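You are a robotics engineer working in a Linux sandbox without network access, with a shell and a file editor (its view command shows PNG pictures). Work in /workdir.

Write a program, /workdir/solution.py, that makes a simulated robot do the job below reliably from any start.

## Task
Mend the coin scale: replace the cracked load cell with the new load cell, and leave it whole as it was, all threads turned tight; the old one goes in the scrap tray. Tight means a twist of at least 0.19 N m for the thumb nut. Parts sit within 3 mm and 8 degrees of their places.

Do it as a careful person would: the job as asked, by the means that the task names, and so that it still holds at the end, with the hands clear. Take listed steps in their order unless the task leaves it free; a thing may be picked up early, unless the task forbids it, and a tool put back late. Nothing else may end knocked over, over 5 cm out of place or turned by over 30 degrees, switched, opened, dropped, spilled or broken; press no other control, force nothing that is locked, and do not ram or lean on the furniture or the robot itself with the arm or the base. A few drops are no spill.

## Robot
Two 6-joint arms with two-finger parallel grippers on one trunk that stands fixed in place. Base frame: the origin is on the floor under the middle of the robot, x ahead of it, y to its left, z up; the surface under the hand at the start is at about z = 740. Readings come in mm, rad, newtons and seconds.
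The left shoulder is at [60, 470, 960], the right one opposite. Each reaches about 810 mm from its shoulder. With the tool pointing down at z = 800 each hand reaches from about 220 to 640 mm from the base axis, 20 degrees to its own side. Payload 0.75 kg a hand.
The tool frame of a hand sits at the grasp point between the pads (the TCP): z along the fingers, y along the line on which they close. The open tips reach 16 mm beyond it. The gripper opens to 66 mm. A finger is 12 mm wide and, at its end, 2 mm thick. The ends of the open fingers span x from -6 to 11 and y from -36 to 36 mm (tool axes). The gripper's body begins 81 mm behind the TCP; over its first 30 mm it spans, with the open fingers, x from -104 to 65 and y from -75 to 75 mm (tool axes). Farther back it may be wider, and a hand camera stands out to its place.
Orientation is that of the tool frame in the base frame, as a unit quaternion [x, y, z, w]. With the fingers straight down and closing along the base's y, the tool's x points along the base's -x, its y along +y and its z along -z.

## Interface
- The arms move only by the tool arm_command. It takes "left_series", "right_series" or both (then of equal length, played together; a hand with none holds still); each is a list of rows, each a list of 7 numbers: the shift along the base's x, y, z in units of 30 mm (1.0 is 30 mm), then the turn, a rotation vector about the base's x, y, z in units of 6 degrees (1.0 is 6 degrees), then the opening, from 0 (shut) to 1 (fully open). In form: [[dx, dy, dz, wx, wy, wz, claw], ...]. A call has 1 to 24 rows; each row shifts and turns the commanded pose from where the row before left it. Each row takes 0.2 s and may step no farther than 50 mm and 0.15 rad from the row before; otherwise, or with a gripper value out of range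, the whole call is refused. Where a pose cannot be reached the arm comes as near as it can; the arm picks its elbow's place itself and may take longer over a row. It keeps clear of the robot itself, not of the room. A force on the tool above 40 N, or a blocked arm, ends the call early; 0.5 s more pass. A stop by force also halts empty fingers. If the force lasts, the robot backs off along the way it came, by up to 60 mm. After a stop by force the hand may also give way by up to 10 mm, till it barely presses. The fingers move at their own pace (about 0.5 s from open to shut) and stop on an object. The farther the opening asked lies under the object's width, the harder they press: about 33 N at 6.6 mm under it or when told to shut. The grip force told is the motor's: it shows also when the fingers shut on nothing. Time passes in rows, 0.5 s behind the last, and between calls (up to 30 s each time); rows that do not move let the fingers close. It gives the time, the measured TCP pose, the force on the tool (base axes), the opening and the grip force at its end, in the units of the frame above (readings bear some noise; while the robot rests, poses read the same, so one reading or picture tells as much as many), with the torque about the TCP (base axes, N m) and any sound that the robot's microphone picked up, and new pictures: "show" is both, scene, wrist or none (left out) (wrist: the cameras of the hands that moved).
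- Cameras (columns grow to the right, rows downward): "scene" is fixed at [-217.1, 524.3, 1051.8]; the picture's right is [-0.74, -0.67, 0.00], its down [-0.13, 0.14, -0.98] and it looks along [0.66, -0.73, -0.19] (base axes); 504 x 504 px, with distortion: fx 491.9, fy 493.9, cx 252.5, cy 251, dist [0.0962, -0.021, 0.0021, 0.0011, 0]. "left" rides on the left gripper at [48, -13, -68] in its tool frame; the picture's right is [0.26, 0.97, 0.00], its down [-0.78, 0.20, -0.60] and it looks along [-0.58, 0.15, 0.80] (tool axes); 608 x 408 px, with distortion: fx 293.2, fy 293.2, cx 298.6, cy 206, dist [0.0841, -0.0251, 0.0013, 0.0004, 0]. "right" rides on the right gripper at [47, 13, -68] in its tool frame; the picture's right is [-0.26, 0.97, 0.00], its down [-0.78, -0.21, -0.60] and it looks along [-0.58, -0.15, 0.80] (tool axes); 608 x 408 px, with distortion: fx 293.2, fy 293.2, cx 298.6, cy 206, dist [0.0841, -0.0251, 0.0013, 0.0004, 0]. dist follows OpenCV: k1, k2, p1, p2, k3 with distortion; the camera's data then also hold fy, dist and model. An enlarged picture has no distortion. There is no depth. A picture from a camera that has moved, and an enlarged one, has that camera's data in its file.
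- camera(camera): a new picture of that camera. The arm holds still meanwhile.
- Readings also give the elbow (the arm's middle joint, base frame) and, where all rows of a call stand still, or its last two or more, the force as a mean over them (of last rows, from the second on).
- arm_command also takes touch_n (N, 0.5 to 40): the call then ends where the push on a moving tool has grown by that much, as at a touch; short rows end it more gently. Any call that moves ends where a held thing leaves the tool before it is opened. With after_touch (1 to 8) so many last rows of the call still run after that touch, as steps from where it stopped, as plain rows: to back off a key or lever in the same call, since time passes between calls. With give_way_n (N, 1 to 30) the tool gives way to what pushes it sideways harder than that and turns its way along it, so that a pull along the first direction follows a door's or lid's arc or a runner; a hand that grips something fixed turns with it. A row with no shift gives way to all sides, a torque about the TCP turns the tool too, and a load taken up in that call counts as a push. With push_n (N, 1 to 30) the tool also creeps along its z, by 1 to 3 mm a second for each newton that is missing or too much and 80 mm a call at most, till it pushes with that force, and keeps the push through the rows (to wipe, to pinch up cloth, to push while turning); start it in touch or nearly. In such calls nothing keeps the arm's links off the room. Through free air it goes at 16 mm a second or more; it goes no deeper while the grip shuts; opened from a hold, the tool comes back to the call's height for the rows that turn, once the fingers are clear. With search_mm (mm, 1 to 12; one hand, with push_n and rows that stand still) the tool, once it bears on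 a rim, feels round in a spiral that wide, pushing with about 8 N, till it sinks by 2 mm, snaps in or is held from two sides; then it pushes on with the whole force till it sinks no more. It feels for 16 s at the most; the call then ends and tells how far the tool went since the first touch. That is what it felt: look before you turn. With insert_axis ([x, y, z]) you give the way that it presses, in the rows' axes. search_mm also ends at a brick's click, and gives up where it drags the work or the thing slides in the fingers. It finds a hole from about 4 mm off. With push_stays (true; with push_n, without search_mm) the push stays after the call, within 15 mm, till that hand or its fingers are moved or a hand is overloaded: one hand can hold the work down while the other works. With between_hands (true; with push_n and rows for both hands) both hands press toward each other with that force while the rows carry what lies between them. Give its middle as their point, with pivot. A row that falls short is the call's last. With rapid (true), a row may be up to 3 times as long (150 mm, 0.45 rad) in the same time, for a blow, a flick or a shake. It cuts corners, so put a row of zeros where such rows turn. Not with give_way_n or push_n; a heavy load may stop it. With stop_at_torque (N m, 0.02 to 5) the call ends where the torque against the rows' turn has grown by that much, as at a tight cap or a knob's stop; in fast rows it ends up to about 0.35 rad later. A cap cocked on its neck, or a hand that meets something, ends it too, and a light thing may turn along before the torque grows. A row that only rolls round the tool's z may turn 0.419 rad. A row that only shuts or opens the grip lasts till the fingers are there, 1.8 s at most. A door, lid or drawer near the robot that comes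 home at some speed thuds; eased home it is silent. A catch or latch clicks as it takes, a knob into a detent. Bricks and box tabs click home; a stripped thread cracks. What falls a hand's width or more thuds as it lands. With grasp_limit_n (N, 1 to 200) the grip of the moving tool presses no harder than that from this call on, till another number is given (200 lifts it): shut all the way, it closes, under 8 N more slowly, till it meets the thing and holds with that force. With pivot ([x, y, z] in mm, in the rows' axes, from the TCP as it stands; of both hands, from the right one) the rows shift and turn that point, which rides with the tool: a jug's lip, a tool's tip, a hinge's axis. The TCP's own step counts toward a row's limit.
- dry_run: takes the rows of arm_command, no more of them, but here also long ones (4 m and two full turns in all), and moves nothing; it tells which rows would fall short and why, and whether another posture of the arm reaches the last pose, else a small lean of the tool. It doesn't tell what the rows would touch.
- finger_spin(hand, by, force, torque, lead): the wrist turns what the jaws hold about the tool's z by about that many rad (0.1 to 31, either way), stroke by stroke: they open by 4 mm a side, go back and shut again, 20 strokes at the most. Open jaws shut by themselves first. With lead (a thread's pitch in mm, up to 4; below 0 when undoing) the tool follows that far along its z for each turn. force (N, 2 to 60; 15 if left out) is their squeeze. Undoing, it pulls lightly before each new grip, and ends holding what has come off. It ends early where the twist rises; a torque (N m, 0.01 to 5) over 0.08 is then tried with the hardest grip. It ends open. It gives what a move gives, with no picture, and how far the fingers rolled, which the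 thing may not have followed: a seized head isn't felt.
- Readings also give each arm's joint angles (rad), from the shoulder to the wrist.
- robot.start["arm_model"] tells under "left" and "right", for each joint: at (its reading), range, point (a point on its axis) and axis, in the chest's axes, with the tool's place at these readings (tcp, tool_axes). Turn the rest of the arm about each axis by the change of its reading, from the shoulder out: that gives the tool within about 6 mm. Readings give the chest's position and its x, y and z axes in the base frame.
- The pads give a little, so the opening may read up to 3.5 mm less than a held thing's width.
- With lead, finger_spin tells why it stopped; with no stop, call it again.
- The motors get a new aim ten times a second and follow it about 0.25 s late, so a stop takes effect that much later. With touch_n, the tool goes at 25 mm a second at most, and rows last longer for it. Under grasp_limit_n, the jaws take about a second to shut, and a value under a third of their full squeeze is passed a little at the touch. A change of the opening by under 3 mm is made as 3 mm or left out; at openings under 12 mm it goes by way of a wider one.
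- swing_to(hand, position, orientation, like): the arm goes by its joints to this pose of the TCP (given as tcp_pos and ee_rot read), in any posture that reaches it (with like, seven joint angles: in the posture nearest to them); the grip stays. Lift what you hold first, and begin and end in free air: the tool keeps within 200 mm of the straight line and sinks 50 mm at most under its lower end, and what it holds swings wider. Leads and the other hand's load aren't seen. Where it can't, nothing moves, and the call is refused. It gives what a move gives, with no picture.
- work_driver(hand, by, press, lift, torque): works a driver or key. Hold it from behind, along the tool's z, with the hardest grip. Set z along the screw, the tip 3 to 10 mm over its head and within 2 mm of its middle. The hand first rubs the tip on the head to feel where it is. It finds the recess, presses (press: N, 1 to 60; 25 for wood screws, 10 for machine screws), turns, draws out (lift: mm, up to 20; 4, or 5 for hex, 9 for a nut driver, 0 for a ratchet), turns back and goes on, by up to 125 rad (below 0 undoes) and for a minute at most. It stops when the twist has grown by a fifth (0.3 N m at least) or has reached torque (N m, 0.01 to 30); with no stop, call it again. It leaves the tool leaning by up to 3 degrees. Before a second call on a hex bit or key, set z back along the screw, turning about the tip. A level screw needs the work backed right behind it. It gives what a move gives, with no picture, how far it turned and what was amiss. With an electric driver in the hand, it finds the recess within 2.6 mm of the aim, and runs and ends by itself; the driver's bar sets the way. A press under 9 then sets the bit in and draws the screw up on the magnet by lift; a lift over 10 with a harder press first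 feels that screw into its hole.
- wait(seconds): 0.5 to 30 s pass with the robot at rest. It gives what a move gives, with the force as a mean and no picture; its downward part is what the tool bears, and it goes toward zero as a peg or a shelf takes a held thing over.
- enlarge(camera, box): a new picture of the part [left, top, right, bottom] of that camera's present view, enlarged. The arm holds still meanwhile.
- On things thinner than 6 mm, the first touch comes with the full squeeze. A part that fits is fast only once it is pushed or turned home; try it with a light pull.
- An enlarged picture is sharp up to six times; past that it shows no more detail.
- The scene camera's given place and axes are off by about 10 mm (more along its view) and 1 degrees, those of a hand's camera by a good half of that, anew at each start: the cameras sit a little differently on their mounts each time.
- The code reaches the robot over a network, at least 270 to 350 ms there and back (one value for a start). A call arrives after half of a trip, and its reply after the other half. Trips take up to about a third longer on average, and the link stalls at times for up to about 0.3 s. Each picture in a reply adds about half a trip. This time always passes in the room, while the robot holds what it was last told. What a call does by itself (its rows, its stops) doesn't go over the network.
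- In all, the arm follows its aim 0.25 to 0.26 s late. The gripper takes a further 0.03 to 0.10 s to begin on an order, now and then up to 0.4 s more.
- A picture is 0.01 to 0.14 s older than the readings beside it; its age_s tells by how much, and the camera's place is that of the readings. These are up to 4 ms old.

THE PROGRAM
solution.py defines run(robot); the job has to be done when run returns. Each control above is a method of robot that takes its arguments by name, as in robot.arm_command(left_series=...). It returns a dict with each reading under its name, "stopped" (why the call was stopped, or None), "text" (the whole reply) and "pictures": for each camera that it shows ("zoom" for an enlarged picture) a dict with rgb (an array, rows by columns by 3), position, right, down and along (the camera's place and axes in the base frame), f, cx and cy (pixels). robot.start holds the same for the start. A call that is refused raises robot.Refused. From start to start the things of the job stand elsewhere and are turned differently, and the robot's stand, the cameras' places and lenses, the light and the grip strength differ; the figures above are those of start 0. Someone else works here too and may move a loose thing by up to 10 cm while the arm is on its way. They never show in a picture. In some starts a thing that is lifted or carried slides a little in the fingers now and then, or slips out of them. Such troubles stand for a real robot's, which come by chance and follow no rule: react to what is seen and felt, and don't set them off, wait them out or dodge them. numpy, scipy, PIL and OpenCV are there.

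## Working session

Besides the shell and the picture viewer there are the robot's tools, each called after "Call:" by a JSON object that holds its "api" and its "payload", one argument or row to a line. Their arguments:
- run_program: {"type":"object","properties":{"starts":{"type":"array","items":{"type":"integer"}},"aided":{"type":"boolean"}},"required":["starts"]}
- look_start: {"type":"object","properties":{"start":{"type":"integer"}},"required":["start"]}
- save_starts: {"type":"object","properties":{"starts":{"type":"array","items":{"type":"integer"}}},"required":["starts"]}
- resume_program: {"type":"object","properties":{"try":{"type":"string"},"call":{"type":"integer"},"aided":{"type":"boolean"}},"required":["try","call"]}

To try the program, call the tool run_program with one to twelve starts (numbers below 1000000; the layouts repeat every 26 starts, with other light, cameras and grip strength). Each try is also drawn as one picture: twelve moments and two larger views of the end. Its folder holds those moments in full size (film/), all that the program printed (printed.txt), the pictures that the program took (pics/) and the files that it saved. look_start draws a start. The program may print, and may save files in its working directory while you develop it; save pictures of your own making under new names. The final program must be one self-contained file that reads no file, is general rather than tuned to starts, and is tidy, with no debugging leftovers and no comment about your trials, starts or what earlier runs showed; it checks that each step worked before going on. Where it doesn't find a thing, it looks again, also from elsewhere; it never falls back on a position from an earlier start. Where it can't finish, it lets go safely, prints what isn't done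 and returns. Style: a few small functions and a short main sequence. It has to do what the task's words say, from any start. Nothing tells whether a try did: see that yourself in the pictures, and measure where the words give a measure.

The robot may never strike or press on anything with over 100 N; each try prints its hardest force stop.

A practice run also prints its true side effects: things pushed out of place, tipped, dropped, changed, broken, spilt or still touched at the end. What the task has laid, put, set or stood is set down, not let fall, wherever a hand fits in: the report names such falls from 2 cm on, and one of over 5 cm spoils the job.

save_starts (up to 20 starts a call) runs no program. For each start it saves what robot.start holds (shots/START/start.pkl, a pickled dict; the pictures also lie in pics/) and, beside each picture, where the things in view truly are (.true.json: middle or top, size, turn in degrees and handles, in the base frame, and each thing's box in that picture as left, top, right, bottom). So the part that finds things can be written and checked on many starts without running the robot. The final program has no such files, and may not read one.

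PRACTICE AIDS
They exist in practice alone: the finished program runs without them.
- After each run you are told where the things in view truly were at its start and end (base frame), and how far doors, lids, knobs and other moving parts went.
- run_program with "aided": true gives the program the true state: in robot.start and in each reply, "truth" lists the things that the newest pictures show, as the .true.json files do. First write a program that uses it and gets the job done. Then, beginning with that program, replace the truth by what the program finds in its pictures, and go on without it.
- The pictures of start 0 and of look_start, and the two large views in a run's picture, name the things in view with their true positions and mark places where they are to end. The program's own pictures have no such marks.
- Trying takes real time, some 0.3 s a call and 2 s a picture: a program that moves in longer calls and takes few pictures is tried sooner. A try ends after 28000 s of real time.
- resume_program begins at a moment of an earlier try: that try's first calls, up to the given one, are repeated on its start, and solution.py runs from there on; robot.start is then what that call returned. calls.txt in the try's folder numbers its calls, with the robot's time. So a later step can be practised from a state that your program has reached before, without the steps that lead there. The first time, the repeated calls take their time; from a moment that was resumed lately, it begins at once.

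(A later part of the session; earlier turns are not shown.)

```bash
cd /workdir && cat src/40_arm.py
```

```text
# ---------------------------------------------------------------- an arm

JOINTS = [0, 1, 3, 4, 5, 6]
PLAY = np.array([3.6, 12, 5, 1.2, 0, 3.6]) / 1000
DROOP = np.array([0, 4.5, 2.3, 0, 0, 0]) / 1e5
LASTING = np.r_[0.03, 0.015, 0.015, 0.05, 0.05, 0.05, 30, 30, 10, 0.4, 0.4, 5, 1.2, 1.2, 1.2, 0.4, 0.4, 0.4]
PASSING = np.r_[0.7, 0.7, 0.7, 0.2, 0.2, 0.2]


class Trouble(Exception):
    """A step did not work."""


def skew(v):
    return np.array([[0, -v[2], v[1]], [v[2], 0, -v[0]], [-v[1], v[0], 0]])


class Arm:
    """An arm that learns its errors from pictures; its poses are the tool's, in the scale's axes.

    The errors are the joints' offsets, those of the base and the tool, and a rest that fades with travel."""

    def __init__(self, robot, name):
        self.robot, self.name, self.side = robot, name, 1 if name == 'left' else -1
        model = robot.start['arm_model'][name]
        chest = pose(robot.start['chest position'])
        chest[:3, :3] = Rotation.from_matrix(np.transpose(robot.start['chest axes'])).as_matrix()
        self.zero, self.limits = np.array(model['at'])[JOINTS], np.array(model['range'])[JOINTS]
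        self.pivots, axes = carry(chest, model['point'])[JOINTS], np.array(model['axis'])[JOINTS] @ chest[:3, :3].T
        self.axes = axes / norm(axes, axis=1, keepdims=True)
        self.home = chest @ pose(model['tcp'], Rotation.from_matrix(np.transpose(model['tool_axes'])).as_rotvec(True))
        self.base, self.errors, self.doubt = np.eye(4), np.zeros(24), np.diag(np.r_[LASTING, PASSING] ** 2)
        self.q, self.sag, self.lag, self.opening = self.zero, np.zeros(6), np.zeros(6), 66
        self.read(robot.start)
        self.aim, self.mount = self.aim_for(self.q), None

    def forward(self, q):
        """The tool's pose by the motors, and how it changes with each joint."""
        T, axes, pivots = np.eye(4), [], []
        for axis, pivot, angle in zip(self.axes, self.pivots, np.degrees(q - self.zero)):
            axes.append(T[:3, :3] @ axis)
            pivots.append(carry(T, pivot))
            turn = pose(pivot, axis * angle)
            turn[:3, 3] -= turn[:3, :3] @ pivot
            T = T @ turn
        T = T @ self.home
        return T, np.vstack([np.cross(axes, T[:3, 3] - pivots).T, np.degrees(axes).T])

    def inverse(self, goal, q):
        weight = np.array([1, 1, 1, 3, 3, 3.0])
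        for _ in range(25):
            T, J = self.forward(q)
            miss, J = gap(T, goal) * weight, J * weight[:, None]
            if norm(miss) < 0.01:
                break
            step = np.linalg.solve(J.T @ J + 5 * np.eye(6), J.T @ miss)
            q = q + step / max(1, np.abs(step[:5]).max() / 0.4)
            q[2] = max(q[2], 0.1)
        return np.r_[q[:5], (q[5] + np.pi) % (2 * np.pi) - np.pi]

    def placed(self, q, errors=None):
        offsets, base, tool, rest = (self.errors if errors is None else errors).reshape(4, 6)
        return nudged(pose(base[:3], base[3:]) @ self.base @ self.forward(q + offsets)[0] @ pose(tool[:3], tool[3:]), rest)

    def solve(self, goal, seed=None):
        offsets, base, tool, rest = self.errors.reshape(4, 6)
        goal = inv(pose(base[:3], base[3:]) @ self.base) @ nudged(goal, -rest) @ inv(pose(tool[:3], tool[3:]))
        return self.inverse(goal, (self.q if seed is None else seed) + offsets) - offsets

    def strain(self, goal):
        """How near to the end of its reach the arm is at this pose: 0 is easy, inf is beyond it."""
        wrist = carry(inv(self.base), carry(goal, (0, 0, -200)))
        if norm(wrist - self.pivots[1]) > 640:
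            return np.inf
        q = self.solve(goal)
        room = np.minimum(q - self.limits[:, 0], self.limits[:, 1] - q)
        if room[2] < 0.3 or room.min() < 0.12:
            return np.inf
        return max(0, 0.75 - room[2]) ** 2 * 20

    @property
    def now(self):
        return self.placed(self.q)

    @property
    def view(self):
        """Takes the scale's axes to the camera's."""
        return self.mount @ inv(self.now)

    def read(self, reply):
        told = pose(reply[self.name + '_tcp_pos'], Rotation.from_quat(reply[self.name + '_ee_rot']).as_rotvec(True))
        q = self.inverse(told, np.array(reply[self.name + '_joint angles'])[JOINTS])
        fade = np.r_[np.ones(18), np.full(6, np.exp(-norm(q - self.q) / 0.4))]
        self.errors = self.errors * fade
        self.doubt = self.doubt * np.outer(fade, fade) + np.diag(
            np.r_[LASTING * 0.003, PASSING] ** 2 * (1 - fade[-1] ** 2))
        self.q, self.reply, self.width = q, reply, reply[self.name + '_gripper_width']
        self.force, self.moment = (np.array(reply[self.name + k]) for k in ('_contact_force', '_moment'))

    def sensitivity(self):
        steps = np.diag(np.r_[LASTING, PASSING] / 100)
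        return np.column_stack([gap(self.now, self.placed(self.q, self.errors + s)) / s.sum() for s in steps])

    def learn(self, seen, noise):
        """Take in a sighting of the tool's pose, with its covariance; one that is far off is refused."""
        H, miss = self.sensitivity(), gap(self.now, seen)
        spread = inv(H @ self.doubt @ H.T + noise)
        if miss @ spread @ miss > 80:
            return False
        gain = self.doubt @ H.T @ spread
        self.errors, self.doubt = self.errors + gain @ miss, self.doubt - gain @ H @ self.doubt
        self.doubt = (self.doubt + self.doubt.T) / 2
        return True

    def photo(self):
        return Photo(self.robot.camera(camera=self.name)['pictures'][self.name])

    def aim_for(self, q):
        """What to ask of the soft joints so that they come to rest at q."""
        return q + DROOP * self.forward(q)[1][2] + self.sag + self.lag

    def follow(self, path, free=True, **options):
        """Run through these joint angles, leading each joint by its friction; gives the reason for a stop."""
        rows, last = [], self.q
        for q in path:
            self.lag = np.clip(self.lag + 3 * (q - last), -PLAY, PLAY)
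            aim = self.aim_for(q)
            step = gap(self.forward(self.aim)[0], self.forward(aim)[0])
            count = int(max(norm(step[:3]) / 48, norm(step[3:]) / (25 if options.get('rapid') else 8.3))) + 1
            rows += [[*(step[:3] / 30 / count), *(step[3:] / 6 / count), self.opening / 66]] * count
            self.aim, last = aim, q
        for first in range(0, len(rows), 24):
            reply = self.robot.arm_command(**{self.name + '_series': rows[first:first + 24]}, **options)
            self.read(reply)
            if reply['stopped']:
                self.aim = self.aim_for(self.q)
                return reply['stopped']
        if free:
            self.sag = np.clip(self.sag + 0.6 * (last - self.q), -0.08, 0.08)
        return None

    def line(self, start, goal, pace=30):
        """Joint angles along a straight line, with a soft start and end."""
        first = self.solve(start)
        last = self.solve(goal, first)
        count = int(1.4 * max(norm(gap(start, goal)[:3]) / pace, np.abs(last - first)[[0, 3, 4, 5]].sum() / 0.12)) + 1
        path = []
        for t in (1 - np.cos(np.arange(1, count + 1) / count * np.pi)) / 2:
            q = first + t * (last - first)
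            T = self.placed(q)
            T[:3, 3] = start[:3, 3] + t * (goal[:3, 3] - start[:3, 3])
            path.append(self.solve(T, q))
        return path

    def move(self, *goals, pace=30, **options):
        path = [q for a, b in zip((self.now,) + goals, goals) for q in self.line(a, b, pace)]
        return self.follow(path, **options)

    def trim(self, goal, within=1.0, tries=4):
        """Creep up on a pose in free air."""
        for _ in range(tries):
            if norm(gap(self.now, goal) * [1, 1, 0.35, 0.7, 0.7, 0.7]) < within:
                return
            self.follow([self.solve(goal)])

    def open(self, width, **options):
        self.opening = min(width, 66)
        self.read(self.robot.arm_command(**{self.name + '_series': [[0] * 6 + [self.opening / 66]] * 2}, **options))
```

```bash
cd /workdir && cat src/50_bench.py
```

```text
# ---------------------------------------------------------------- what lies on the bench

class Thing:
    """A loose thing; its pose is in the scale's axes, or in the tool's while an arm holds it.

    It is gripped across its width, with the tips at the height low, at one of its holds (yaw, y).
    It slides by depth onto its seat."""

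    def __init__(self, name, shape, colour, mark, width=0, holds=(), low=0, depth=0, seat=None):
        self.name, self.shape, self.colour, self.mark = name, shape, colour, mark
        self.width, self.holds, self.low, self.depth = width, holds, low, depth
        self.seat, self.pose, self.seated, self.holder = seat, seat, seat is not None, None
        self.height = shape.points[:, 2].max()

    def looks_right(self, photo, T, blockers):
        """Whether the thing's mark has its colour in the picture, as far as it shows."""
        points = carry(T, self.mark)
        pixels = photo.project(points)
        u, v = pixels[photo.inside(pixels) & ~hidden(points, blockers)].round().astype(int).T
        return len(u) < 4 or photo.colour(self.colour)[v, u].mean() > 0.35


def hidden(points, blockers):
    """Which points, in the camera's axes, lie behind one of the blockers."""
    behind = points[:, 2] < 20
    for shape, T, margin in blockers:
        behind |= shape.hides(inv(T)[:3, 3], carry(inv(T), points), margin)
    return behind


def upright(x, y, z, yaw=0, lean=0):
    """A tool pose whose camera looks along yaw, with the fingers leaning that way."""
    return at(x, y, z, yaw) @ pose(turn=(0, -lean, 0)) @ DOWN


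class Bench:
    CELLS = np.stack(np.meshgrid(np.arange(-188, 100, 4.0), np.arange(-368, 370, 4.0), [0], indexing='ij'), -1)[:, :, 0]

    def __init__(self, robot):
        self.arms = [Arm(robot, 'left'), Arm(robot, 'right')]
        self.free = np.zeros(self.CELLS.shape[:2], bool)
        cell = 22, [(yaw, y) for y in (22, 8) for yaw in (90, -90)], 5, 12
        self.old = Thing('cracked load cell', CELL, 'grey', ring(0, 45, 22, 8, 5, 3), *cell, at(0, 27, 28))
        self.new = Thing('new load cell', CELL, 'green', ring(0, -30, 22, 7.5, 11.5, 6), *cell)
        self.plate = Thing('clamp plate', PLATE, 'blue', ring(0, 0, 9, 12, 10, 8), 28, [(0, 0), (180, 0)], 2.5, 18,
                           at(0, STUD_Y, 50))
        self.nuts = [Thing('thumb nut', NUT, 'brass', circle(0, 0, 12.4, 9), 26, [(a, 0) for a in range(0, 360, 30)],
                           3, 3, at(x, STUD_Y, 59)) for x in (-STUD_X, STUD_X)]
        self.carrier = Thing('scoop carrier', CARRIER, 'black', ring(0, 0, 20, 10, 24, 9), 30, [(90, 0), (-90, 0)],
                             5, 11, self.old.seat @ ON_CELL)
        self.scoop = Thing('coin scoop', SCOOP, 'grey', ring(0, 0, 24, 14, 30, 12), 56, [(90, -20), (-90, 20)],
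                           13, 8, self.carrier.seat @ ON_CARRIER)
        self.tray = Thing('scrap tray', TRAY, 'red', ring(0, 0, 28, 36, 80, 30))
        self.things = [self.old, self.new, self.plate, *self.nuts, self.carrier, self.scoop, self.tray]

    def lying(self, but=()):
        return [t for t in self.things if t.pose is not None and not t.holder and t not in but]

    def blockers(self, arm, but=()):
        """What may hide things from this arm's camera, the scale's base aside."""
        view = arm.view
        held = [(t.shape, arm.mount @ t.pose, 1.5) for t in self.things if t.holder is arm and t not in but]
        return ([(fingers(round(arm.width)), arm.mount, 1.0)] + held
                + [(t.shape, view @ t.pose, 0.3) for t in self.lying(but)])

    def sight_scale(self, arm, photo, start=None):
        """Correct the arm's errors by the scale as the picture shows it."""
        seated = [t for t in self.things if t.seated]
        shape = joined([(BASE, np.eye(4))] + [(t.shape, t.pose) for t in seated])
        lever, H = np.eye(6), arm.sensitivity()
        lever[:3, 3:] = -np.radians(skew(arm.now[:3, 3]))
        doubt = np.sqrt(np.diag(inv(lever) @ H @ arm.doubt @ H.T @ inv(lever).T))
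        T, share, cover = find(photo, shape, arm.view if start is None else start, self.blockers(arm, seated),
                               3 * doubt + [2, 2, 2, 0.5, 0.5, 0.5], 8 + 6 * norm(doubt[:3]))
        noise = 4 * lever @ cover @ lever.T + np.diag(np.square([0.1, 0.1, 0.1, 0.04, 0.04, 0.04]))
        return share > 0.5 and arm.learn(inv(T) @ arm.mount, noise)

    def jolt(self, by):
        """Allow for the board having been pushed by about that much."""
        for arm in self.arms:
            arm.doubt[[6, 7, 11], [6, 7, 11]] += np.square([by, by, by / 4])

    def chart(self, arm, photo):
        """Note which of the board's cells the picture shows bare."""
        points = carry(arm.view, self.CELLS.reshape(-1, 3))
        pixels = photo.project(points)
        index = np.flatnonzero(photo.inside(pixels) & (points[:, 2] > 0.4 * norm(points, axis=1)) & (points[:, 2] < 400))
        u, v = pixels[index].round().astype(int).T
        shown = ~photo.cover(self.blockers(arm) + [(BASE, arm.view, 0)])[v, u]
        self.free.flat[index[shown]] = photo.colour('board')[v, u][shown]

    def look(self, arm):
        photo = arm.photo()
        photo.fixed = self.sight_scale(arm, photo)
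        self.chart(arm, photo)
        return photo

    def spot(self, arm, photo, thing, spread, reach=0):
        """Fit a thing near where it was last known; tells whether it is there."""
        frame = arm.mount if thing.holder else arm.view
        blockers = self.blockers(arm, [thing]) + [(BASE, arm.view, -1)]
        T, share, _ = find(photo, thing.shape, frame @ thing.pose, blockers, spread, reach)
        if share < 0.5 or not thing.looks_right(photo, T, blockers):
            return False
        thing.pose = inv(frame) @ T
        return True

    def discover(self, arm, photo, thing):
        """Look for a thing anywhere in the picture."""
        blockers = self.blockers(arm, [thing]) + [(BASE, arm.view, -1)]
        pixels = blobs(photo.colour(thing.colour) & ~photo.cover(blockers), 40)
        anchor = thing.mark.mean(0)
        for T, share, _ in hunt(photo, arm.view, thing.shape, anchor, pixels, blockers, (20, 20, 5, 4, 4, 15)):
            whole = len(photo.outline(thing.shape, T, blockers)[0]) / len(thing.shape.seen_from(inv(T)[:3, 3]))
            if share > 0.55 and whole > 0.7 and thing.looks_right(photo, T, blockers):
                thing.pose = inv(arm.view) @ T
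                return True
        return False


# ---------------------------------------------------------------- getting to know the bench

def rest(arm):
    """Take the hand up and out of the other one's way."""
    goal = arm.base @ upright(270, 450 * arm.side, 970, -30 * arm.side)
    if norm(gap(arm.now, goal)[:3]) > 60:
        arm.move(raised(arm.now, max(0, 130 - arm.now[2, 3])), goal)


def calibrate_camera(arm):
    """Find the camera's true place on the hand from the fingers in its pictures."""
    views = []
    for width in (15, 40, 66):
        arm.open(width)
        photo = arm.photo()
        views.append((photo, fingers(arm.width, 8), ()))
    told, fits = inv(photo.told) @ arm.forward(arm.q)[0], []
    for depth in range(-24, 25, 6):
        T = at(z=depth) @ told
        shift = scan(*views[-1][:2], T, (), 60, 3)[1]
        T = pose(np.r_[shift * (97 + depth) / photo.focus, 0]) @ T
        fits.append(settle(views, T, told, (6, 6, 6, 0.5, 0.5, 0.5), (8, 6, 4, 3, 2, 2, 1.4, 1, 1)))
    T, share, _ = max(fits, key=lambda fit: fit[1])
    if share > 0.5:
        arm.mount = T
    return share > 0.5


def find_scale(bench, arm):
    """Look for the scale by its blue plate, and move the arm's axes to it."""
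    photo = arm.photo()
    shape = joined([(BASE, np.eye(4))] + [(t.shape, t.pose) for t in bench.things if t.seated])
    blockers = [(fingers(66), arm.mount, 1.0)]
    pixels = blobs(photo.colour('blue') & ~photo.cover(blockers), 25)
    for T, share, _ in hunt(photo, arm.view, shape, (0, STUD_Y, 57), pixels, blockers, (30, 30, 30, 6, 6, 10))[:1]:
        if share > 0.6:
            found = inv(arm.view) @ T
            arm.base = inv(at(*found[:2, 3], 0, yaw_of(found))) @ arm.base
            return bench.sight_scale(arm, photo, T)
    return False


def get_bearings(bench, arm):
    calibrated = False
    for x, y, yaw in ((370, 120, -40), (390, 20, 0), (370, 200, -10), (400, 40, -70), (300, 100, -20)):
        arm.move(arm.base @ upright(x, y * arm.side, 970, yaw * arm.side, 5))
        calibrated = calibrated or calibrate_camera(arm)
        if calibrated and find_scale(bench, arm):
            return
    raise Trouble(f'the {arm.name} camera did not find the scale')


def viewpoints(arm):
    """Poses from which this arm's camera sees its side of the board."""
    poses = [upright(x, y * arm.side, z, yaw * arm.side, lean) for x, y, z, yaw, lean in (
        (-120, 20, 190, 0, -10), (-60, 90, 150, -60, 10), (10, 200, 180, -100, -10), (-30, 230, 220, -30, -10),
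        (-140, 220, 230, 0, -10))]
    return [T for T in poses if arm.strain(T) < np.inf]


def survey(bench):
    """Let each arm learn its errors, chart the board, and find the new cell and the tray."""
    for arm in bench.arms:
        arm.base = at(z=-749)
        rest(arm)
    for arm in bench.arms[::-1]:
        get_bearings(bench, arm)
        for T in viewpoints(arm):
            arm.move(T)
            photo = bench.look(arm)
            for thing in (bench.new, bench.tray):
                if thing.pose is None:
                    bench.discover(arm, photo, thing)
        rest(arm)
```

```bash
cd /workdir && cat src/60_skills.py
```

```text
# ---------------------------------------------------------------- planning a grip and a way

LEANS = (0, 8, -8, 16, -16, 24, -24, 30, -30)


def obstacles(bench, but=()):
    return [(BASE, np.eye(4))] + [(t.shape, t.pose) for t in bench.lying(but)]


def clashes(bench, arm, T, width, but):
    """Whether the hand at this pose would touch the board, a thing, the robot's stand or what stands behind."""
    near = [(shape, P) for shape, P in obstacles(bench, but) if norm(gap(P, T)[:2]) < 260]
    for part, margin in ((fingers(min(width, 66)), 1.5), (PALM, 6)):
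        points = carry(T, part.points)
        x, _, z = carry(inv(arm.base), points).T
        if points[:, 2].min() < margin or BEHIND.holds(points, 0) or ((x < 200) & (z < 850)).any():
            return True
        for shape, P in near:
            if shape.holds(carry(inv(P), points), margin) or part.holds(carry(inv(T) @ P, shape.points), margin):
                return True
    return False


def grip_on(thing, yaw, y, lean):
    """The tool's pose in the thing's axes."""
    T = upright(0, 0, 0, yaw, lean)
    pad = carry(T, (0, 0, 12))
    return at(-pad[0], y - pad[1], thing.low - carry(T, FINGER[:2])[:, 2].min()) @ T


def grip_cost(bench, arm, thing, grip, place):
    """What it costs to hold the thing at a place, and above it; inf where the arm cannot."""
    T = place @ grip
    strain = arm.strain(raised(T, min(45, max(20, 88 - place[2, 3]))))
    return strain if strain < np.inf and not clashes(bench, arm, T, thing.width + 14, [thing]) else np.inf


def plan(bench, thing, start, places):
    """The best (cost, arm, grip, place) to take a thing from start to one of the places, given as (cost, pose)."""
    best = np.inf, None, None, None
    for lean in LEANS:
        for arm, (yaw, y) in product(bench.arms, thing.holds):
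            grip = grip_on(thing, yaw, y, lean)
            cost = abs(lean) / 10 + (abs(thing.holds[0][1]) - abs(y)) / 20
            for k, (extra, place) in enumerate(sorted(places, key=lambda p: p[0])):
                if k == 0 and cost + extra < best[0]:
                    cost += grip_cost(bench, arm, thing, grip, start)
                if cost + extra >= best[0]:
                    break
                total = cost + extra + grip_cost(bench, arm, thing, grip, place)
                if total < best[0]:
                    best = total, arm, grip, place
    return best


def room_for(bench, thing, yaw):
    """The board's cells where the thing, turned along or across the board, has room for itself and the fingers."""
    free = bench.free.astype(np.uint8)
    for shape, P in obstacles(bench, [thing]):
        corners = (carry(P, shape.points)[:, :2] - bench.CELLS[0, 0, :2]) / 4
        cv2.fillConvexPoly(free, cv2.convexHull(corners[:, ::-1].round().astype(np.int32)), 0)
    half = np.abs(carry(at(yaw=yaw), thing.shape.points)[:, :2]).max(0)
    half = (half + np.where(np.abs(2 * half - thing.width) < 3, 20, 10)) // 4
    return cv2.erode(free, np.ones((2 * half + 1).astype(int), np.uint8), borderType=cv2.BORDER_CONSTANT,
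                     borderValue=0) > 0


def free_places(bench, thing, yaws=(0,)):
    return [at(*point, yaw) for yaw in yaws for point in bench.CELLS[::3, ::3][room_for(bench, thing, yaw)[::3, ::3]]]


def parking(bench, thing):
    """Free places with their cost: best close by, and not before the scale, where the hands pass things on."""
    places = []
    for place in free_places(bench, thing):
        x, y, _ = place[:3, 3]
        places.append((np.hypot(x, y) / 200 + 3 * (x < -60 and abs(y) < 150), place))
    return places


def route(bench, thing, places):
    """A plan for the whole way, else for its first half, after which another grip goes on; and whether it is whole."""
    cost, *whole = plan(bench, thing, thing.pose, places)
    if cost < 7:
        return *whole, True
    halfway = sorted(free_places(bench, thing, (0, 180)), key=lambda P: np.hypot(P[0, 3] + 130, P[1, 3] / 4))[:40:3]
    onward = [(plan(bench, thing, place, places)[0], place) for place in halfway]
    detour, *half = plan(bench, thing, thing.pose, onward)
    if min(cost, detour) == np.inf:
        raise Trouble(f'neither hand can move the {thing.name}')
    return (*whole, True) if cost < detour + 2 else (*half, False)


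def lowest(bench, arm, T):
    """The height of the lowest point of the hand and its load, at the tool pose T."""
    points = [FINGER[:2]] + [carry(t.pose, t.shape.points) for t in bench.things if t.holder is arm]
    return carry(T, np.vstack(points))[:, 2].min()


def travel(bench, arm, goal):
    """Go up, across and down to a pose, clear of all that lies along the way."""
    for other in bench.arms:
        if other is not arm:
            rest(other)
    start = arm.now
    points = np.vstack([carry(P, shape.points) for shape, P in obstacles(bench)])
    way = np.linspace(start[:2, 3], goal[:2, 3], 20)
    apart = norm(points[:, None, :2] - way, axis=2).min(1)
    span = 90 if any(t.holder is arm for t in bench.things) else 50
    ceiling = max(38, (points[:, 2] - 0.5 * (apart - span).clip(0)).max()) + 12
    stops = [raised(T, max(0, ceiling - lowest(bench, arm, T))) for T in (start, goal)]
    if norm(gap(start, goal)[:2]) < 15 and norm(gap(start, goal)[3:]) < 10:
        stops = []
    if arm.move(*[T for T in stops if min(norm(gap(T, start)), norm(gap(T, goal))) > 1], goal):
        raise Trouble('the hand was stopped on its way')


# ---------------------------------------------------------------- taking and setting down

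LYING, HELD, ON_STUD = (8, 8, 3, 3, 3, 8), (3, 3, 3, 4, 4, 4), (0.4, 0.4, 4, 0.5, 0.5, 0.1)


def above(thing, grip, clearance):
    """The tool's pose on the way to a grip, with the fingertips that far above the thing."""
    return raised(thing.pose @ grip, thing.height - thing.low + clearance)


def reach_for(bench, arm, thing, grip):
    """Bring the open fingers round a thing."""
    arm.opening = min(66, thing.width + 14)
    travel(bench, arm, above(thing, grip, 16))
    for clearance in (5, None):
        photo = bench.look(arm)
        if not thing.seated and not bench.spot(arm, photo, thing, LYING, 30):
            raise Trouble(f'the {thing.name} is not where it was')
        goal = above(thing, grip, clearance) if clearance else thing.pose @ grip
        arm.move(goal, pace=12)
        arm.trim(goal, 1.5 if clearance else 1.2)


def pinch(arm, thing):
    arm.open(0)
    if abs(arm.width - thing.width + 1.2) > 2.5:
        raise Trouble(f'the fingers missed the {thing.name}')


def check_hold(bench, arm, thing):
    """See how the thing sits in the fingers now."""
    if not bench.spot(arm, bench.look(arm), thing, HELD, 12):
        raise Trouble(f'the {thing.name} is not in the hand as it was')


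def take(bench, arm, thing, grip):
    reach_for(bench, arm, thing, grip)
    pinch(arm, thing)
    thing.pose, thing.holder, thing.seated = inv(arm.now) @ thing.pose, arm, False
    if arm.move(raised(arm.now, thing.depth + 12), pace=6, free=False):
        raise Trouble(f'the {thing.name} did not come up')
    check_hold(bench, arm, thing)


def release(bench, arm, thing):
    thing.pose, thing.holder = arm.now @ thing.pose, None
    arm.follow([arm.q], free=False)
    arm.open(thing.width + 12)
    arm.move(raised(arm.now, thing.height - thing.low + 14), pace=15)
    if not bench.spot(arm, bench.look(arm), thing, LYING, 20):
        raise Trouble(f'the {thing.name} did not stay where it was put')


def set_down(bench, arm, thing, place):
    travel(bench, arm, raised(place, 12) @ inv(thing.pose))
    check_hold(bench, arm, thing)
    arm.move(raised(place, -3) @ inv(thing.pose), pace=5, free=False)
    release(bench, arm, thing)


def insert(bench, arm, thing, seat):
    """Lower a thing onto its pins, studs or peg."""
    def hand(height):
        return raised(seat, height) @ inv(thing.pose)
    travel(bench, arm, hand(thing.depth + 14))
    for _ in range(4):
        for height, within in ((7, 1.3), (3, 0.7)):
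            check_hold(bench, arm, thing)
            arm.move(hand(thing.depth + height), pace=6)
            arm.trim(hand(thing.depth + height), within, 6)
        for height in (thing.depth - 5, -2.5):
            arm.move(hand(height), pace=3, free=False)
            check_hold(bench, arm, thing)
            left = gap(seat, arm.now @ thing.pose)[2]
            if left < 1 or left > thing.depth - 1.5:
                break
        bench.jolt(0.5)
        if left < 1.5:
            return release(bench, arm, thing)
        arm.move(hand(thing.depth + 10), pace=6, free=False)
    raise Trouble(f'the {thing.name} did not go onto its seat')


def bring(bench, thing, places, put=set_down):
    """Take a thing to the best of the places, in two goes where one grip does not reach."""
    for _ in range(3):
        arm, grip, place, whole = route(bench, thing, places)
        take(bench, arm, thing, grip)
        (put if whole else set_down)(bench, arm, thing, place)
        if whole:
            return
```

```bash
cd /workdir && cat src/70_nuts.py; cat exp/e9.py; cat dev/log.py; cat tools/build.py
```

```text
# ---------------------------------------------------------------- turning the nuts

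class Spinner:
    """Turns a nut on its stud, stroke by stroke, with the arm and the lean that allow the longest strokes."""

    def __init__(self, bench, nut):
        self.bench, self.nut, best = bench, nut, -np.inf
        for lean, arm in product((0, 8, 14, 20, 26), bench.arms):
            grip = grip_on(nut, 0, 0, lean)
            if best < 330 - 3 * lean:
                fine = ''.join('01'[int(grip_cost(bench, arm, nut, grip, nut.seat @ at(yaw=yaw)) < 2.5)]
                               for yaw in range(0, 360, 10)) * 2
                run = max(fine.split('0'), key=len)
                span = min(10 * len(run) - 10, 320)
                if span >= 40 and span - 3 * lean > best:
                    best, self.arm, self.grip, self.span, self.lean = span - 3 * lean, arm, grip, span, lean
                    self.middle = 10 * fine.index(run) + 5 * len(run) - 5
        if best == -np.inf:
            raise Trouble('neither hand can turn the thumb nut')
        self.yaw, self.height = None, nut.pose[2, 3] - nut.seat[2, 3]

    def hand(self, yaw, lower=0):
        return self.nut.seat @ at(0, 0, self.height - lower, yaw) @ self.grip

    def swing(self, end, step=8, lower=0, **options):
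        """Turn the hand about the stud to a yaw; gives the reason for a stop."""
        path = [self.arm.q]
        for t in np.linspace(0, 1, int(abs(end - self.yaw) / step) + 2)[1:]:
            path.append(self.arm.solve(self.hand(self.yaw + t * (end - self.yaw), t * lower), path[-1]))
        stop = self.arm.follow(path[1:], rapid=step > 8, **options)
        self.yaw = end + yaw_of(inv(self.hand(end) @ inv(self.grip)) @ self.arm.now @ inv(self.grip)) * bool(stop)
        return stop

    def measure(self):
        """See how high the nut stands over its seat."""
        if not self.bench.spot(self.arm, self.bench.look(self.arm), self.nut, ON_STUD):
            raise Trouble('the thumb nut is not on its stud')
        self.height = self.nut.pose[2, 3] - self.nut.seat[2, 3]
        self.nut.pose = raised(self.nut.seat, self.height)

    def regrip(self, sense):
        """Take a new grip at the start of a stroke; sense is 1 to undo and -1 to do up."""
        start = self.middle - sense * self.span / 2
        if self.yaw is None:
            self.nut.pose, self.yaw = raised(self.nut.seat, self.height), start
            reach_for(self.bench, self.arm, self.nut, at(yaw=start) @ self.grip)
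            self.nut.seated = False
        else:
            self.arm.open(self.nut.width + 12)
            self.swing(start, 8 if self.lean else 22)
            self.bench.jolt(0.5)
        self.measure()
        self.arm.trim(self.hand(start), 1.5, 3)
        pinch(self.arm, self.nut)

    def leave(self):
        self.arm.open(self.nut.width + 12)
        self.arm.move(self.hand(self.yaw, -20), pace=12)
        self.measure()

    def undo(self):
        """Turn the nut up till it stands loose on the stud's plain tip."""
        spare = 0
        for _ in range(3 + 3600 // self.span):
            self.regrip(1)
            if self.height < 0.2:
                self.swing(self.yaw + 30, 5, free=False)
            angle = min(self.middle + self.span / 2 - self.yaw, 400 - spare)
            self.swing(self.yaw + angle, 8 if self.lean else 22, -PITCH * angle / 360, free=False)
            spare += angle * (self.height > THREAD - 0.5)
            if spare >= 400:
                return self.leave()
        raise Trouble('the thumb nut did not come undone')

    def run_down(self):
        """Turn the nut down till it meets the plate."""
        for _ in range(3 + 3600 // self.span):
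            self.regrip(-1)
            far = (self.height - 0.5) / PITCH * 360 > self.span and not self.lean
            if self.swing(self.yaw - self.span, 22 if far else 6, 2 if self.height > THREAD - 1 else 1, free=False,
                          stop_at_torque=0.15) and self.height < 0.5 + self.span / 360:
                return
        raise Trouble('the thumb nut did not run down')

    def twist(self):
        self.arm.open(0)
        return self.arm.moment[2]

    def tighten(self):
        self.regrip(-1)
        for _ in range(25):
            self.swing(self.yaw - 4, free=False)
            if self.twist() > 0.42:
                return self.leave()
        raise Trouble('the thumb nut did not get tight')
@harness
def run(robot):
    b=Bench(robot)
    survey(b);snapshot(b,'surveyed')
    for t in (b.scoop,b.carrier): bring(b,t,parking(b,t));snapshot(b,t.name.split()[-1])
    for k,t in enumerate(b.nuts):
        Spinner(b,t).undo();snapshot(b,'undone%d'%k);bring(b,t,parking(b,t));snapshot(b,'nut%d'%k)
    bring(b,b.plate,parking(b,b.plate));snapshot(b,'plate')
    bring(b,b.old,[(0,b.tray.pose@IN_TRAY@at(yaw=y)) for y in (0,180)]);snapshot(b,'old')
    a=b.arms[0]
    for T in (upright(-20,72,110,0,20),upright(0,110,100,-90,20)):
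        if a.strain(T)<np.inf: travel(b,a,T);b.look(a)
    snapshot(b,'pins')
# ================================================================ development only
import pickle,time,os,traceback,base64,zlib
np.set_printoptions(suppress=True,precision=2,linewidth=220)
_f=open('log.txt','w');LOG=[];CALL=[0,0.0];TRUTH={}
def say(*a): print('[%d %.0fs]'%tuple(CALL),*a,file=_f,flush=True)
class Spy:
    def __init__(s,r): s._r=r;s.start=r.start;s.Refused=r.Refused
    def __getattr__(s,n):
        f=getattr(s._r,n)
        def g(**kw):
            CALL[0]+=1;r=f(**kw);CALL[1]=r.get('clock',CALL[1])
            t=r.get('truth')
            if t: TRUTH['t']=t if isinstance(t,list) else t['things']
            if n in('camera','enlarge'): LOG.append(dict(kind='shot',call=CALL[0]))
            if n not in('arm_command','camera','wait','enlarge') or r.get('stopped') or 'sound' in r.get('text',''): say(n,{k:v for k,v in kw.items() if 'series' not in k},'->',' | '.join(l for l in r['text'].split('\n') if not l.startswith(('left_','right_','chest','clock'))))
            return r
        return g
def truth(name):
    return [t for t in TRUTH.get('t',[]) if t['name']==name]
def s6(T): return np.r_[T[:3,3],turn_of(at(yaw=-yaw_of(T))@T)[:2],yaw_of(T)]
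def wrap(cls,name,after):
    f=getattr(cls,name) if cls else globals()[name]
    def g(*a,**k):
        r=f(*a,**k);after(r,*a,**k);return r
    if cls: setattr(cls,name,g)
    else: globals()[name]=g
FIT=[None]
def _photo(r,arm): r.call=CALL[0];r.hand=arm.name
wrap(Arm,'photo',_photo)
def _find(r,photo,shape,guess,blockers,spread,reach=0):
    FIT[0]=r;LOG.append(dict(kind='fit',call=photo.call,hand=photo.hand,T=r[0],guess=guess,share=r[1],px=photo.outline(shape,r[0],blockers)[1].astype(np.float32),px0=photo.outline(shape,guess,blockers)[1].astype(np.float32),spread=spread,reach=reach))
wrap(None,'find',_find)
_learn=Arm.learn
def learn(arm,seen,noise):
    m=gap(arm.now,seen);ok=_learn(arm,seen,noise);say('  scale',arm.name,'share %.2f'%FIT[0][1],'miss',m,'sd',np.sqrt(np.diag(noise)),'' if ok else 'REFUSED');return ok
Arm.learn=learn
def _sight(r,bench,arm,photo,start=None):
    if not r: say('  scale not seen, share %.2f'%FIT[0][1],len(LOG[-1]['px']))
    LOG.append(dict(kind='look',call=photo.call,hand=arm.name,view=arm.view,mount=arm.mount,q=arm.q,width=arm.width,things=[(t.name,t.pose,t.holder and t.holder.name,t.seated) for t in bench.things],truth=TRUTH.get('t')))
wrap(Bench,'sight_scale',_sight)
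def _spot(r,bench,arm,photo,thing,*a,**k):
    L=LOG[-1];say('  spot',thing.name,'held' if thing.holder else '',r,'share %.2f'%FIT[0][1],'n',len(L['px']),'moved',six(inv(L['guess'])@L['T']),'at',s6(arm.now@thing.pose if thing.holder else thing.pose))
wrap(Bench,'spot',_spot)
def _disc(r,bench,arm,photo,thing): say('  discover',thing.name,r,s6(thing.pose) if r else '')
wrap(Bench,'discover',_disc)
def _hunt(r,photo,view,shape,anchor,pixels,blockers,spread):
    say('  hunt',len(pixels),[round(f[1],2) for f in r])
    if r: LOG.append(dict(kind='fit',call=photo.call,hand=photo.hand,T=r[0][0],guess=r[0][0],share=r[0][1],px=photo.outline(shape,r[0][0],blockers)[1],px0=np.array(pixels)))
wrap(None,'hunt',_hunt)
def _follow(r,arm,path,free=True,**o):
    LOG.append(dict(kind='move',call=CALL[0],hand=arm.name,aim=arm.aim,q=arm.q,goal=path[-1],lag=arm.lag,sag=arm.sag,free=free,stop=r,J=arm.forward(arm.q)[1],T=arm.forward(arm.q)[0],width=arm.width,F=arm.force,M=arm.moment,n=len(path),opts=o))
    g=arm.placed(path[-1]);say('move',arm.name,len(path),'to',g[:3,3],'err',gap(g,arm.now),'dq',((arm.q-path[-1])*1000).round(1),'F',arm.force,'M',arm.moment,'w',arm.width,o or '',r or '')
wrap(Arm,'follow',_follow)
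def _open(r,arm,width,**o): say('open',arm.name,width,'->',arm.width,arm.reply[arm.name+'_grasp_force'],'F',arm.force,'M',arm.moment,'at',arm.now[:3,3])
wrap(Arm,'open',_open)
def snapshot(bench,tag):
    S=dict(arms=[{k:v for k,v in a.__dict__.items() if k not in('robot','reply')} for a in bench.arms],free=bench.free,things=[{k:(v and v.name if k=='holder' else v) for k,v in t.__dict__.items() if k in('pose','seated','holder','grip')} for t in bench.things],call=CALL[0])
    LOG.append(dict(kind='snap',tag=tag,call=CALL[0],state=S));say('=== snapshot',tag)
def restore(bench,blob):
    S=pickle.loads(zlib.decompress(base64.b64decode(blob)))
    for a,d in zip(bench.arms,S['arms']): a.__dict__.update(d)
    bench.free=S['free'];CALL[0]=S['call']
    for t,d in zip(bench.things,S['things']):
        t.__dict__.update(d);t.holder=t.holder and [a for a in bench.arms if a.name==t.holder][0]
def harness(main):
    def run(robot):
        t=time.process_time()
        try: main(Spy(robot))
        except Exception: say(traceback.format_exc());print(traceback.format_exc()[-600:])
        finally: say('cpu',time.process_time()-t);pickle.dump(LOG,open('log.pkl','wb'))
    return run
def _route(r,bench,thing,places):
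    say('ROUTE',thing.name,r[0].name,'lean %d'%round(180-tilt_of(r[1])),'grip at',r[1][:3,3],'x',r[1][:3,0],'from',s6(thing.pose),'to',s6(r[2]),'whole' if r[3] else 'half')
wrap(None,'route',_route)
def _spin(r,s,bench,nut): say('SPINNER',s.arm.name,'lean',s.lean,'span',s.span,'middle',s.middle)
wrap(Spinner,'__init__',_spin)
def _meas(r,s): say('HEIGHT %.2f'%s.height,'yaw',s.yaw)
wrap(Spinner,'measure',_meas)
"""build.py [exp.py] [run tag]  -> solution.py; without arguments the final program"""
import sys,glob,pickle,zlib,base64
parts=[open(f).read().strip('\n') for f in sorted(glob.glob('/workdir/src/*.py'))]
if len(sys.argv)>1:
    parts.append(open('/workdir/dev/log.py').read())
    if len(sys.argv)>2:
        L=pickle.load(open(glob.glob(f'/workdir/runs/{sys.argv[2]}*/log.pkl')[0],'rb'))
        e=[e for e in L if e['kind']=='snap' and e['tag']==sys.argv[3]][-1]
        parts.append('BLOB=%r'%base64.b64encode(zlib.compress(pickle.dumps(e['state']))));print('resume at call',e['call'])
    parts.append(open(sys.argv[1]).read())
open('/workdir/solution.py','w').write('\n\n\n'.join(parts)+'\n')
compile(open('/workdir/solution.py').read(),'s','exec')
```

```bash
cd /workdir && cat tools/dev.py tools/runlib.py tools/show.py tools/plancheck.py; ls runs; nproc; free -g
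```

```text
import sys,glob,pickle,json,os
_src=''.join(open(f).read()+'\n\n' for f in sorted(glob.glob('/workdir/src/*.py')))
exec(compile(_src,'srcall','exec'))
np.set_printoptions(suppress=True,precision=2,linewidth=200)
def draw(photo,items,k=2,gamma=0.8,crop=None):
    im=((photo.rgb[...,::-1]/255.)**gamma*255).astype(np.uint8)
    im=cv2.resize(im,None,fx=k,fy=k,interpolation=cv2.INTER_CUBIC)
    cols=[(0,0,255),(0,255,255),(255,0,255),(255,255,0),(0,255,0),(255,128,0),(255,255,255)]
    for i,it in enumerate(items):
        shape,T=it[:2];bl=it[2] if len(it)>2 else ()
        _,px,n,w=photo.outline(shape,T,bl)
        for p in (px+0.5)*k-0.5: cv2.circle(im,tuple(np.round(p*16).astype(int)),12,cols[i%7],-1,cv2.LINE_AA,4)
    if crop: im=im[crop[1]*k:crop[3]*k,crop[0]*k:crop[2]*k]
    return im
def tile(ims,n,out='/workdir/tmp/a.png'):
    H=max(i.shape[0] for i in ims); W=max(i.shape[1] for i in ims)
    ims=[cv2.copyMakeBorder(i,0,H-i.shape[0],0,W-i.shape[1],0) for i in ims]
    while len(ims)%n: ims.append(ims[0]*0)
    cv2.imwrite(out,np.vstack([np.hstack(ims[i:i+n]) for i in range(0,len(ims),n)]))
def label(im,t):
    im=np.ascontiguousarray(im);cv2.putText(im,str(t),(5,20),0,0.6,(0,0,0),4);cv2.putText(im,str(t),(5,20),0,0.6,(0,255,255),1);return im
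def rectify(photo,T,o,ex,ey,rx,ry,k=8,grid=10,gamma=0.8):
    """plane o+a*ex+b*ey of the frame T (->camera)"""
    a=np.arange(rx[0],rx[1],1/k);b=np.arange(ry[1],ry[0],-1/k)
    A,B=np.meshgrid(a,b);P=np.array(o)+A.reshape(-1,1)*ex+B.reshape(-1,1)*ey
    uv=photo.project(carry(T,P)).astype(np.float32).reshape(*A.shape,2)
    im=cv2.remap(((photo.rgb[...,::-1]/255.)**gamma*255).astype(np.uint8),uv[...,0],uv[...,1],cv2.INTER_CUBIC)
    ov=im.copy()
    for g in np.arange(np.ceil(rx[0]/grid)*grid,rx[1],grid):
        u=int(round((g-rx[0])*k));cv2.line(ov,(u,0),(u,im.shape[0]),(0,0,255),1);cv2.putText(im,'%g'%g,(u+2,12),0,0.4,(0,255,255),1);cv2.putText(ov,'%g'%g,(u+2,12),0,0.4,(0,255,255),1)
    for g in np.arange(np.ceil(ry[0]/grid)*grid,ry[1],grid):
        v=int(round((ry[1]-g)*k));cv2.line(ov,(0,v),(im.shape[1],v),(0,0,255),1);cv2.putText(im,'%g'%g,(2,v-2),0,0.4,(0,255,255),1);cv2.putText(ov,'%g'%g,(2,v-2),0,0.4,(0,255,255),1)
    return cv2.addWeighted(im,0.6,ov,0.4,0)
def TT(p,R):
    T=np.eye(4);T[:3,:3]=R;T[:3,3]=p;return T
def merge(items):
    class S(Shape):
        def __init__(s): pass
    m=S();m.planes=[];m.corners=[]
    m.points=np.vstack([carry(T,s.points) for s,T in items]);m.steps=np.vstack([s.steps@T[:3,:3].T for s,T in items]);m.normals=np.vstack([s.normals@T[:3,:3].T for s,T in items]);m.sharp=np.concatenate([s.sharp for s,T in items])
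    for s,T in items: m.planes+=[p@inv(T) for p in s.planes]
    return m
def lock(ph,shape,T0,c=(0,50,60),bl=(),spread=[20,20,20,5,5,5],reach=70):
    best=None;c=carry(T0,[c])[0]
    for dz in (-15,0,15):
      for rz in (-4,0,4):
        T=pose(c/norm(c)*dz+c,(0,0,rz))@pose(-c)@T0;sc,sh=scan(ph,shape,T,bl,reach,3)
        T=pose(np.r_[sh*c[2]/ph.focus[0],0])@T
        r=settle([(ph,shape,bl)],T,T0,spread,widths=(8,6,4,3,2,2,1.4,1,1))
        if best is None or r[1]>best[1]: best=r
    return best
X,Y,Z=np.eye(3)
from scipy.spatial import cKDTree
def match(photo,shape,T,bl,width):
    points,pixels,normals,weights=photo.outline(shape,T,bl)
    offsets=np.arange(-np.ceil(2.5*width+1),np.ceil(2.5*width+1)+0.1,0.5)
    e=photo.profile(pixels,normals,offsets)
    before,here,after=e[:,:-2],e[:,1:-1],e[:,2:]
    where=offsets[1:-1]+0.25*(after-before)/(2*here-before-after).clip(1e-6)
    likely=((here>before)&(here>=after))*here**2/(here**2+FAINT**2)
    likely=likely*np.sqrt(here/(here+4*FAINT))*np.exp(-0.5*(where/width).clip(-9,9)**2)
    total=likely.sum(1);miss=(likely*where.clip(-99,99)).sum(1)/(total+1e-9)
    return points,pixels,normals,weights*total/(total+0.1),miss
def bundle(build,par,free,groups,widths,sd=2.0,verbose=True):
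    """build(par)->dict of shapes; groups: [key,[photos],T,blockers]"""
    par=dict(par)
    for width in widths:
        sh=build(par);D={k:[] for k in sh}
        for f in free:
            p2=dict(par);p2[f]+=0.05;s2=build(p2)
            for k in sh:
                a,b=sh[k],s2[k];ta=a.steps/norm(a.steps,axis=1)[:,None];tb=b.steps/norm(b.steps,axis=1)[:,None]
                _,nn=cKDTree(b.points).query(a.points,k=6);d=b.points[nn]-a.points[:,None];t=tb[nn]
                d-=t*(d*t).sum(2,keepdims=True);cost=norm(d,axis=2)+5*(1-np.abs((t*ta[:,None]).sum(2)));j=cost.argmin(1);d=d[np.arange(len(d)),j];d[cost.min(1)>0.12]=0
                D[k].append(d/0.05)
        n=len(free);N=n+6*len(groups);H=np.eye(N)*1e-4;g=np.zeros(N);H[:n,:n]+=np.eye(n)/sd**2;res=[]
        for gi,G in enumerate(groups):
            key,phs,T,bl=G;tree=cKDTree(sh[key].points)
            for ph in phs:
                if len(ph.outline(sh[key],T,bl)[0])<6: continue
                pts,px,nr,w,miss=match(ph,sh[key],T,bl,width);idx=tree.query(pts)[1]
                J=np.zeros((len(pts),N))
                for i in range(n): J[:,i]=((ph.project(carry(T,pts+0.01*D[key][i][idx]))-px)*nr).sum(1)*100
                for i,d in enumerate(0.01*np.eye(6)): J[:,n+6*gi+i]=((ph.project(carry(T@pose(d[:3],d[3:]),pts))-px)*nr).sum(1)*100
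                H+=J.T@(J*w[:,None]);g+=J.T@(w*miss);res.append(np.sqrt((w*miss**2).sum()/w.sum()))
        x=np.linalg.solve(H,g)
        for i,f in enumerate(free): par[f]+=x[i]
        for gi,G in enumerate(groups): G[2]=G[2]@pose(x[n+6*gi:n+6*gi+3],x[n+6*gi+3:n+6*gi+6])
        if verbose: print(width,'rms',np.mean(res).round(3),'maxstep',np.abs(x[:n]).max().round(2),flush=True)
    s=np.sqrt(np.diag(inv(H)))
    print({f:(round(float(par[f]),2),round(float(s[i]),2)) for i,f in enumerate(free)})
    return par
def loadpic(f):
    d=json.load(open(f+'.json'));d['rgb']=cv2.imread(f+'.png')[...,::-1].copy();return Photo(d)
MOUNT0={}
for h,s in (('left',-1),('right',1)):
    M=np.eye(4);M[:3]=np.array([[-.256*s,.967,0],[-.776,-.205*s,-.596],[-.576,-.153*s,.803],[47.5,12.7*s,-67.1]]).T
    M[:3,:3]=Rotation.from_matrix(M[:3,:3]).as_matrix();MOUNT0[h]=M
def calib(h,vs):
    views=[(ph,fingers(round(w,1),8),()) for ph,w in vs];best=None
    for dz in range(-24,25,6):
        T=pose((0,0,dz))@inv(MOUNT0[h]);sc,sh=scan(views[0][0],views[0][1],T,(),60,3);T=pose(np.r_[sh*(97+dz)/293,0])@T
        r=settle(views,T,inv(MOUNT0[h]),[6,6,6,.5,.5,.5],widths=(8,6,4,3,2,2,1.4,1,1))
        if best is None or r[1]>best[1]: best=r
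    return best[0]
exec(open('/workdir/tools/dev.py').read())
def loadrun(r):
    d=glob.glob(f'/workdir/runs/{r}*')[0];L=pickle.load(open(d+'/log.pkl','rb'))
    shots=[e['call'] for e in L if e['kind']=='shot'];fs=sorted([f for f in glob.glob(d+'/pics/*.png') if not os.path.basename(f).startswith('000_')],key=lambda f:int(os.path.basename(f).split('_')[0]))
    files=dict(zip(shots,fs[len(fs)-len(shots):]))
    looks={e['call']:e for e in L if e['kind']=='look'}
    return L,files,looks
def pic(files,c): return loadpic(files[c][:-4])
"""show.py run [calls...] : overlays of the fits"""
import sys,glob,pickle,cv2,numpy as np,os
d=glob.glob(f'/workdir/runs/{sys.argv[1]}*')[0];L=pickle.load(open(d+'/log.pkl','rb'))
K=float(os.environ.get('K',1));N=int(os.environ.get('N',3));OFF=int(os.environ.get('OFF',0));RAW=os.environ.get('RAW')
shots=[e['call'] for e in L if e['kind']=='shot'];fs=sorted([f for f in glob.glob(d+'/pics/*.png') if not os.path.basename(f).startswith('000_')],key=lambda f:int(os.path.basename(f).split('_')[0]))
files=dict(zip(shots,fs[len(fs)-len(shots):]))
calls=[]
for a in sys.argv[2:]:
    if '-' in a: x,y=map(int,a.split('-'));calls+=[c for c in sorted(files) if x<=c<=y]
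    else: calls.append(int(a))
ims=[]
for c in calls:
    im=cv2.imread(files[c]);im=((im/255.)**0.8*255).astype(np.uint8);im=cv2.resize(im,None,fx=K,fy=K,interpolation=cv2.INTER_CUBIC);t=str(c)
    for i,e in enumerate([e for e in L if e['kind']=='fit' and e['call']==c]):
        t+=' %.2f'%e['share']
        if not RAW:
          for p in (e['px']+0.5)*K-0.5: cv2.circle(im,tuple(np.round(p*16).astype(int)),10,[(0,0,255),(255,0,255),(0,255,255),(255,255,0)][i%4],-1,cv2.LINE_AA,4)
    cv2.putText(im,t,(5,20),0,0.6,(0,0,0),4);cv2.putText(im,t,(5,20),0,0.6,(0,255,255),1)
    if os.environ.get('CROP'):
        x0,y0,x1,y1=[int(int(v)*K) for v in os.environ['CROP'].split(',')];im=np.ascontiguousarray(im[y0:y1,x0:x1]);cv2.putText(im,t,(5,20),0,0.6,(0,0,0),4);cv2.putText(im,t,(5,20),0,0.6,(0,255,255),1)
    ims.append(im)
H=max(i.shape[0] for i in ims);W=max(i.shape[1] for i in ims);ims=[cv2.copyMakeBorder(i,0,H-i.shape[0],0,W-i.shape[1],0) for i in ims]
while len(ims)%N: ims.append(ims[0]*0)
cv2.imwrite('/workdir/tmp/a.png',np.vstack([np.hstack(ims[i:i+N]) for i in range(0,len(ims),N)]))
exec(open('/workdir/tools/dev.py').read())
import time,types
def fake(n):
    r=types.SimpleNamespace(start=pickle.load(open(f'/workdir/shots/{n}/start.pkl','rb')))
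    T={}
    for f in glob.glob(f'/workdir/shots/{n}/pics/*.true.json'):
        for t in json.load(open(f))['things']: T[t['name']]=t
    b=Bench(r);c=np.array(T['coin scale base']['centre']);o=np.r_[c[:2],749]
    for a in b.arms: a.base=at(*-o);a.q=a.solve(upright(-100,100*a.side,150,-30*a.side))
    t=T['new load cell'];b.new.pose=at(*(np.array(t['centre'])-o-[0,0,16.5]),t['yaw']+90);b.tray.pose=at(-115,-250)
    b.free[2:-2,2:-2]=True
    for y in (195,275): b.free[(np.abs(b.CELLS[...,0]+130)<26)&(np.abs(b.CELLS[...,1]-y)<12)]=False
    b.free[(b.CELLS[...,0]>92)]=False
    return b,o
def f(P): return '(%d,%d,%d)'%(*P[:2,3],round(yaw_of(P)))
def go(b,t,places,out):
    for _ in range(3):
        arm,grip,place,whole=route(b,t,places)
        cost=plan(b,t,t.pose,[(0,place)])[0]
        out.append('%s %s%d→%s c%.1f'%(t.name.split()[-1] if t not in(b.old,b.new) else t.name[:3],arm.name[0],round(180-tilt_of(grip)),f(place),cost));t.pose=place;t.seated=False
        if whole: return
for n in map(int,sys.argv[1:]):
    b,o=fake(n);out=[];t0=time.time()
    try:
        for t in (b.scoop,b.carrier): go(b,t,parking(b,t),out)
        for t in b.nuts:
            s=Spinner(b,t);out.append('SPIN %s lean %d span %d'%(s.arm.name[0],s.lean,s.span));t.pose=raised(t.seat,6);go(b,t,parking(b,t),out)
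        go(b,b.plate,parking(b,b.plate),out)
        go(b,b.old,[(0,b.tray.pose@IN_TRAY@at(yaw=y)) for y in (0,180)],out)
        go(b,b.new,[(0,b.old.seat)],out)
        go(b,b.plate,[(0,b.plate.seat)],out)
        for t in b.nuts[::-1]: go(b,t,[(0,raised(t.seat,6))],out);t.pose=t.seat
        for t in (b.carrier,b.scoop): go(b,t,[(0,t.seat)],out)
    except Trouble as e: out.append('TROUBLE '+str(e))
    print(n,o[:2],'%.0fs'%(time.time()-t0),' | '.join(out),flush=True)
002_start1
004_start0
005_start13
006_start13
007_start39
008_start39
009_start39
010_start39
011_start0
011_start3
011_start6
012_start13
013_start13
014_start13
015_start13
016_start13
017_start13
018_start0
018_start13
018_start2
018_start6
2
               total        used        free      shared  buff/cache   available
Mem:               3           0           3           0           0           3
Swap:              0           0           0
```

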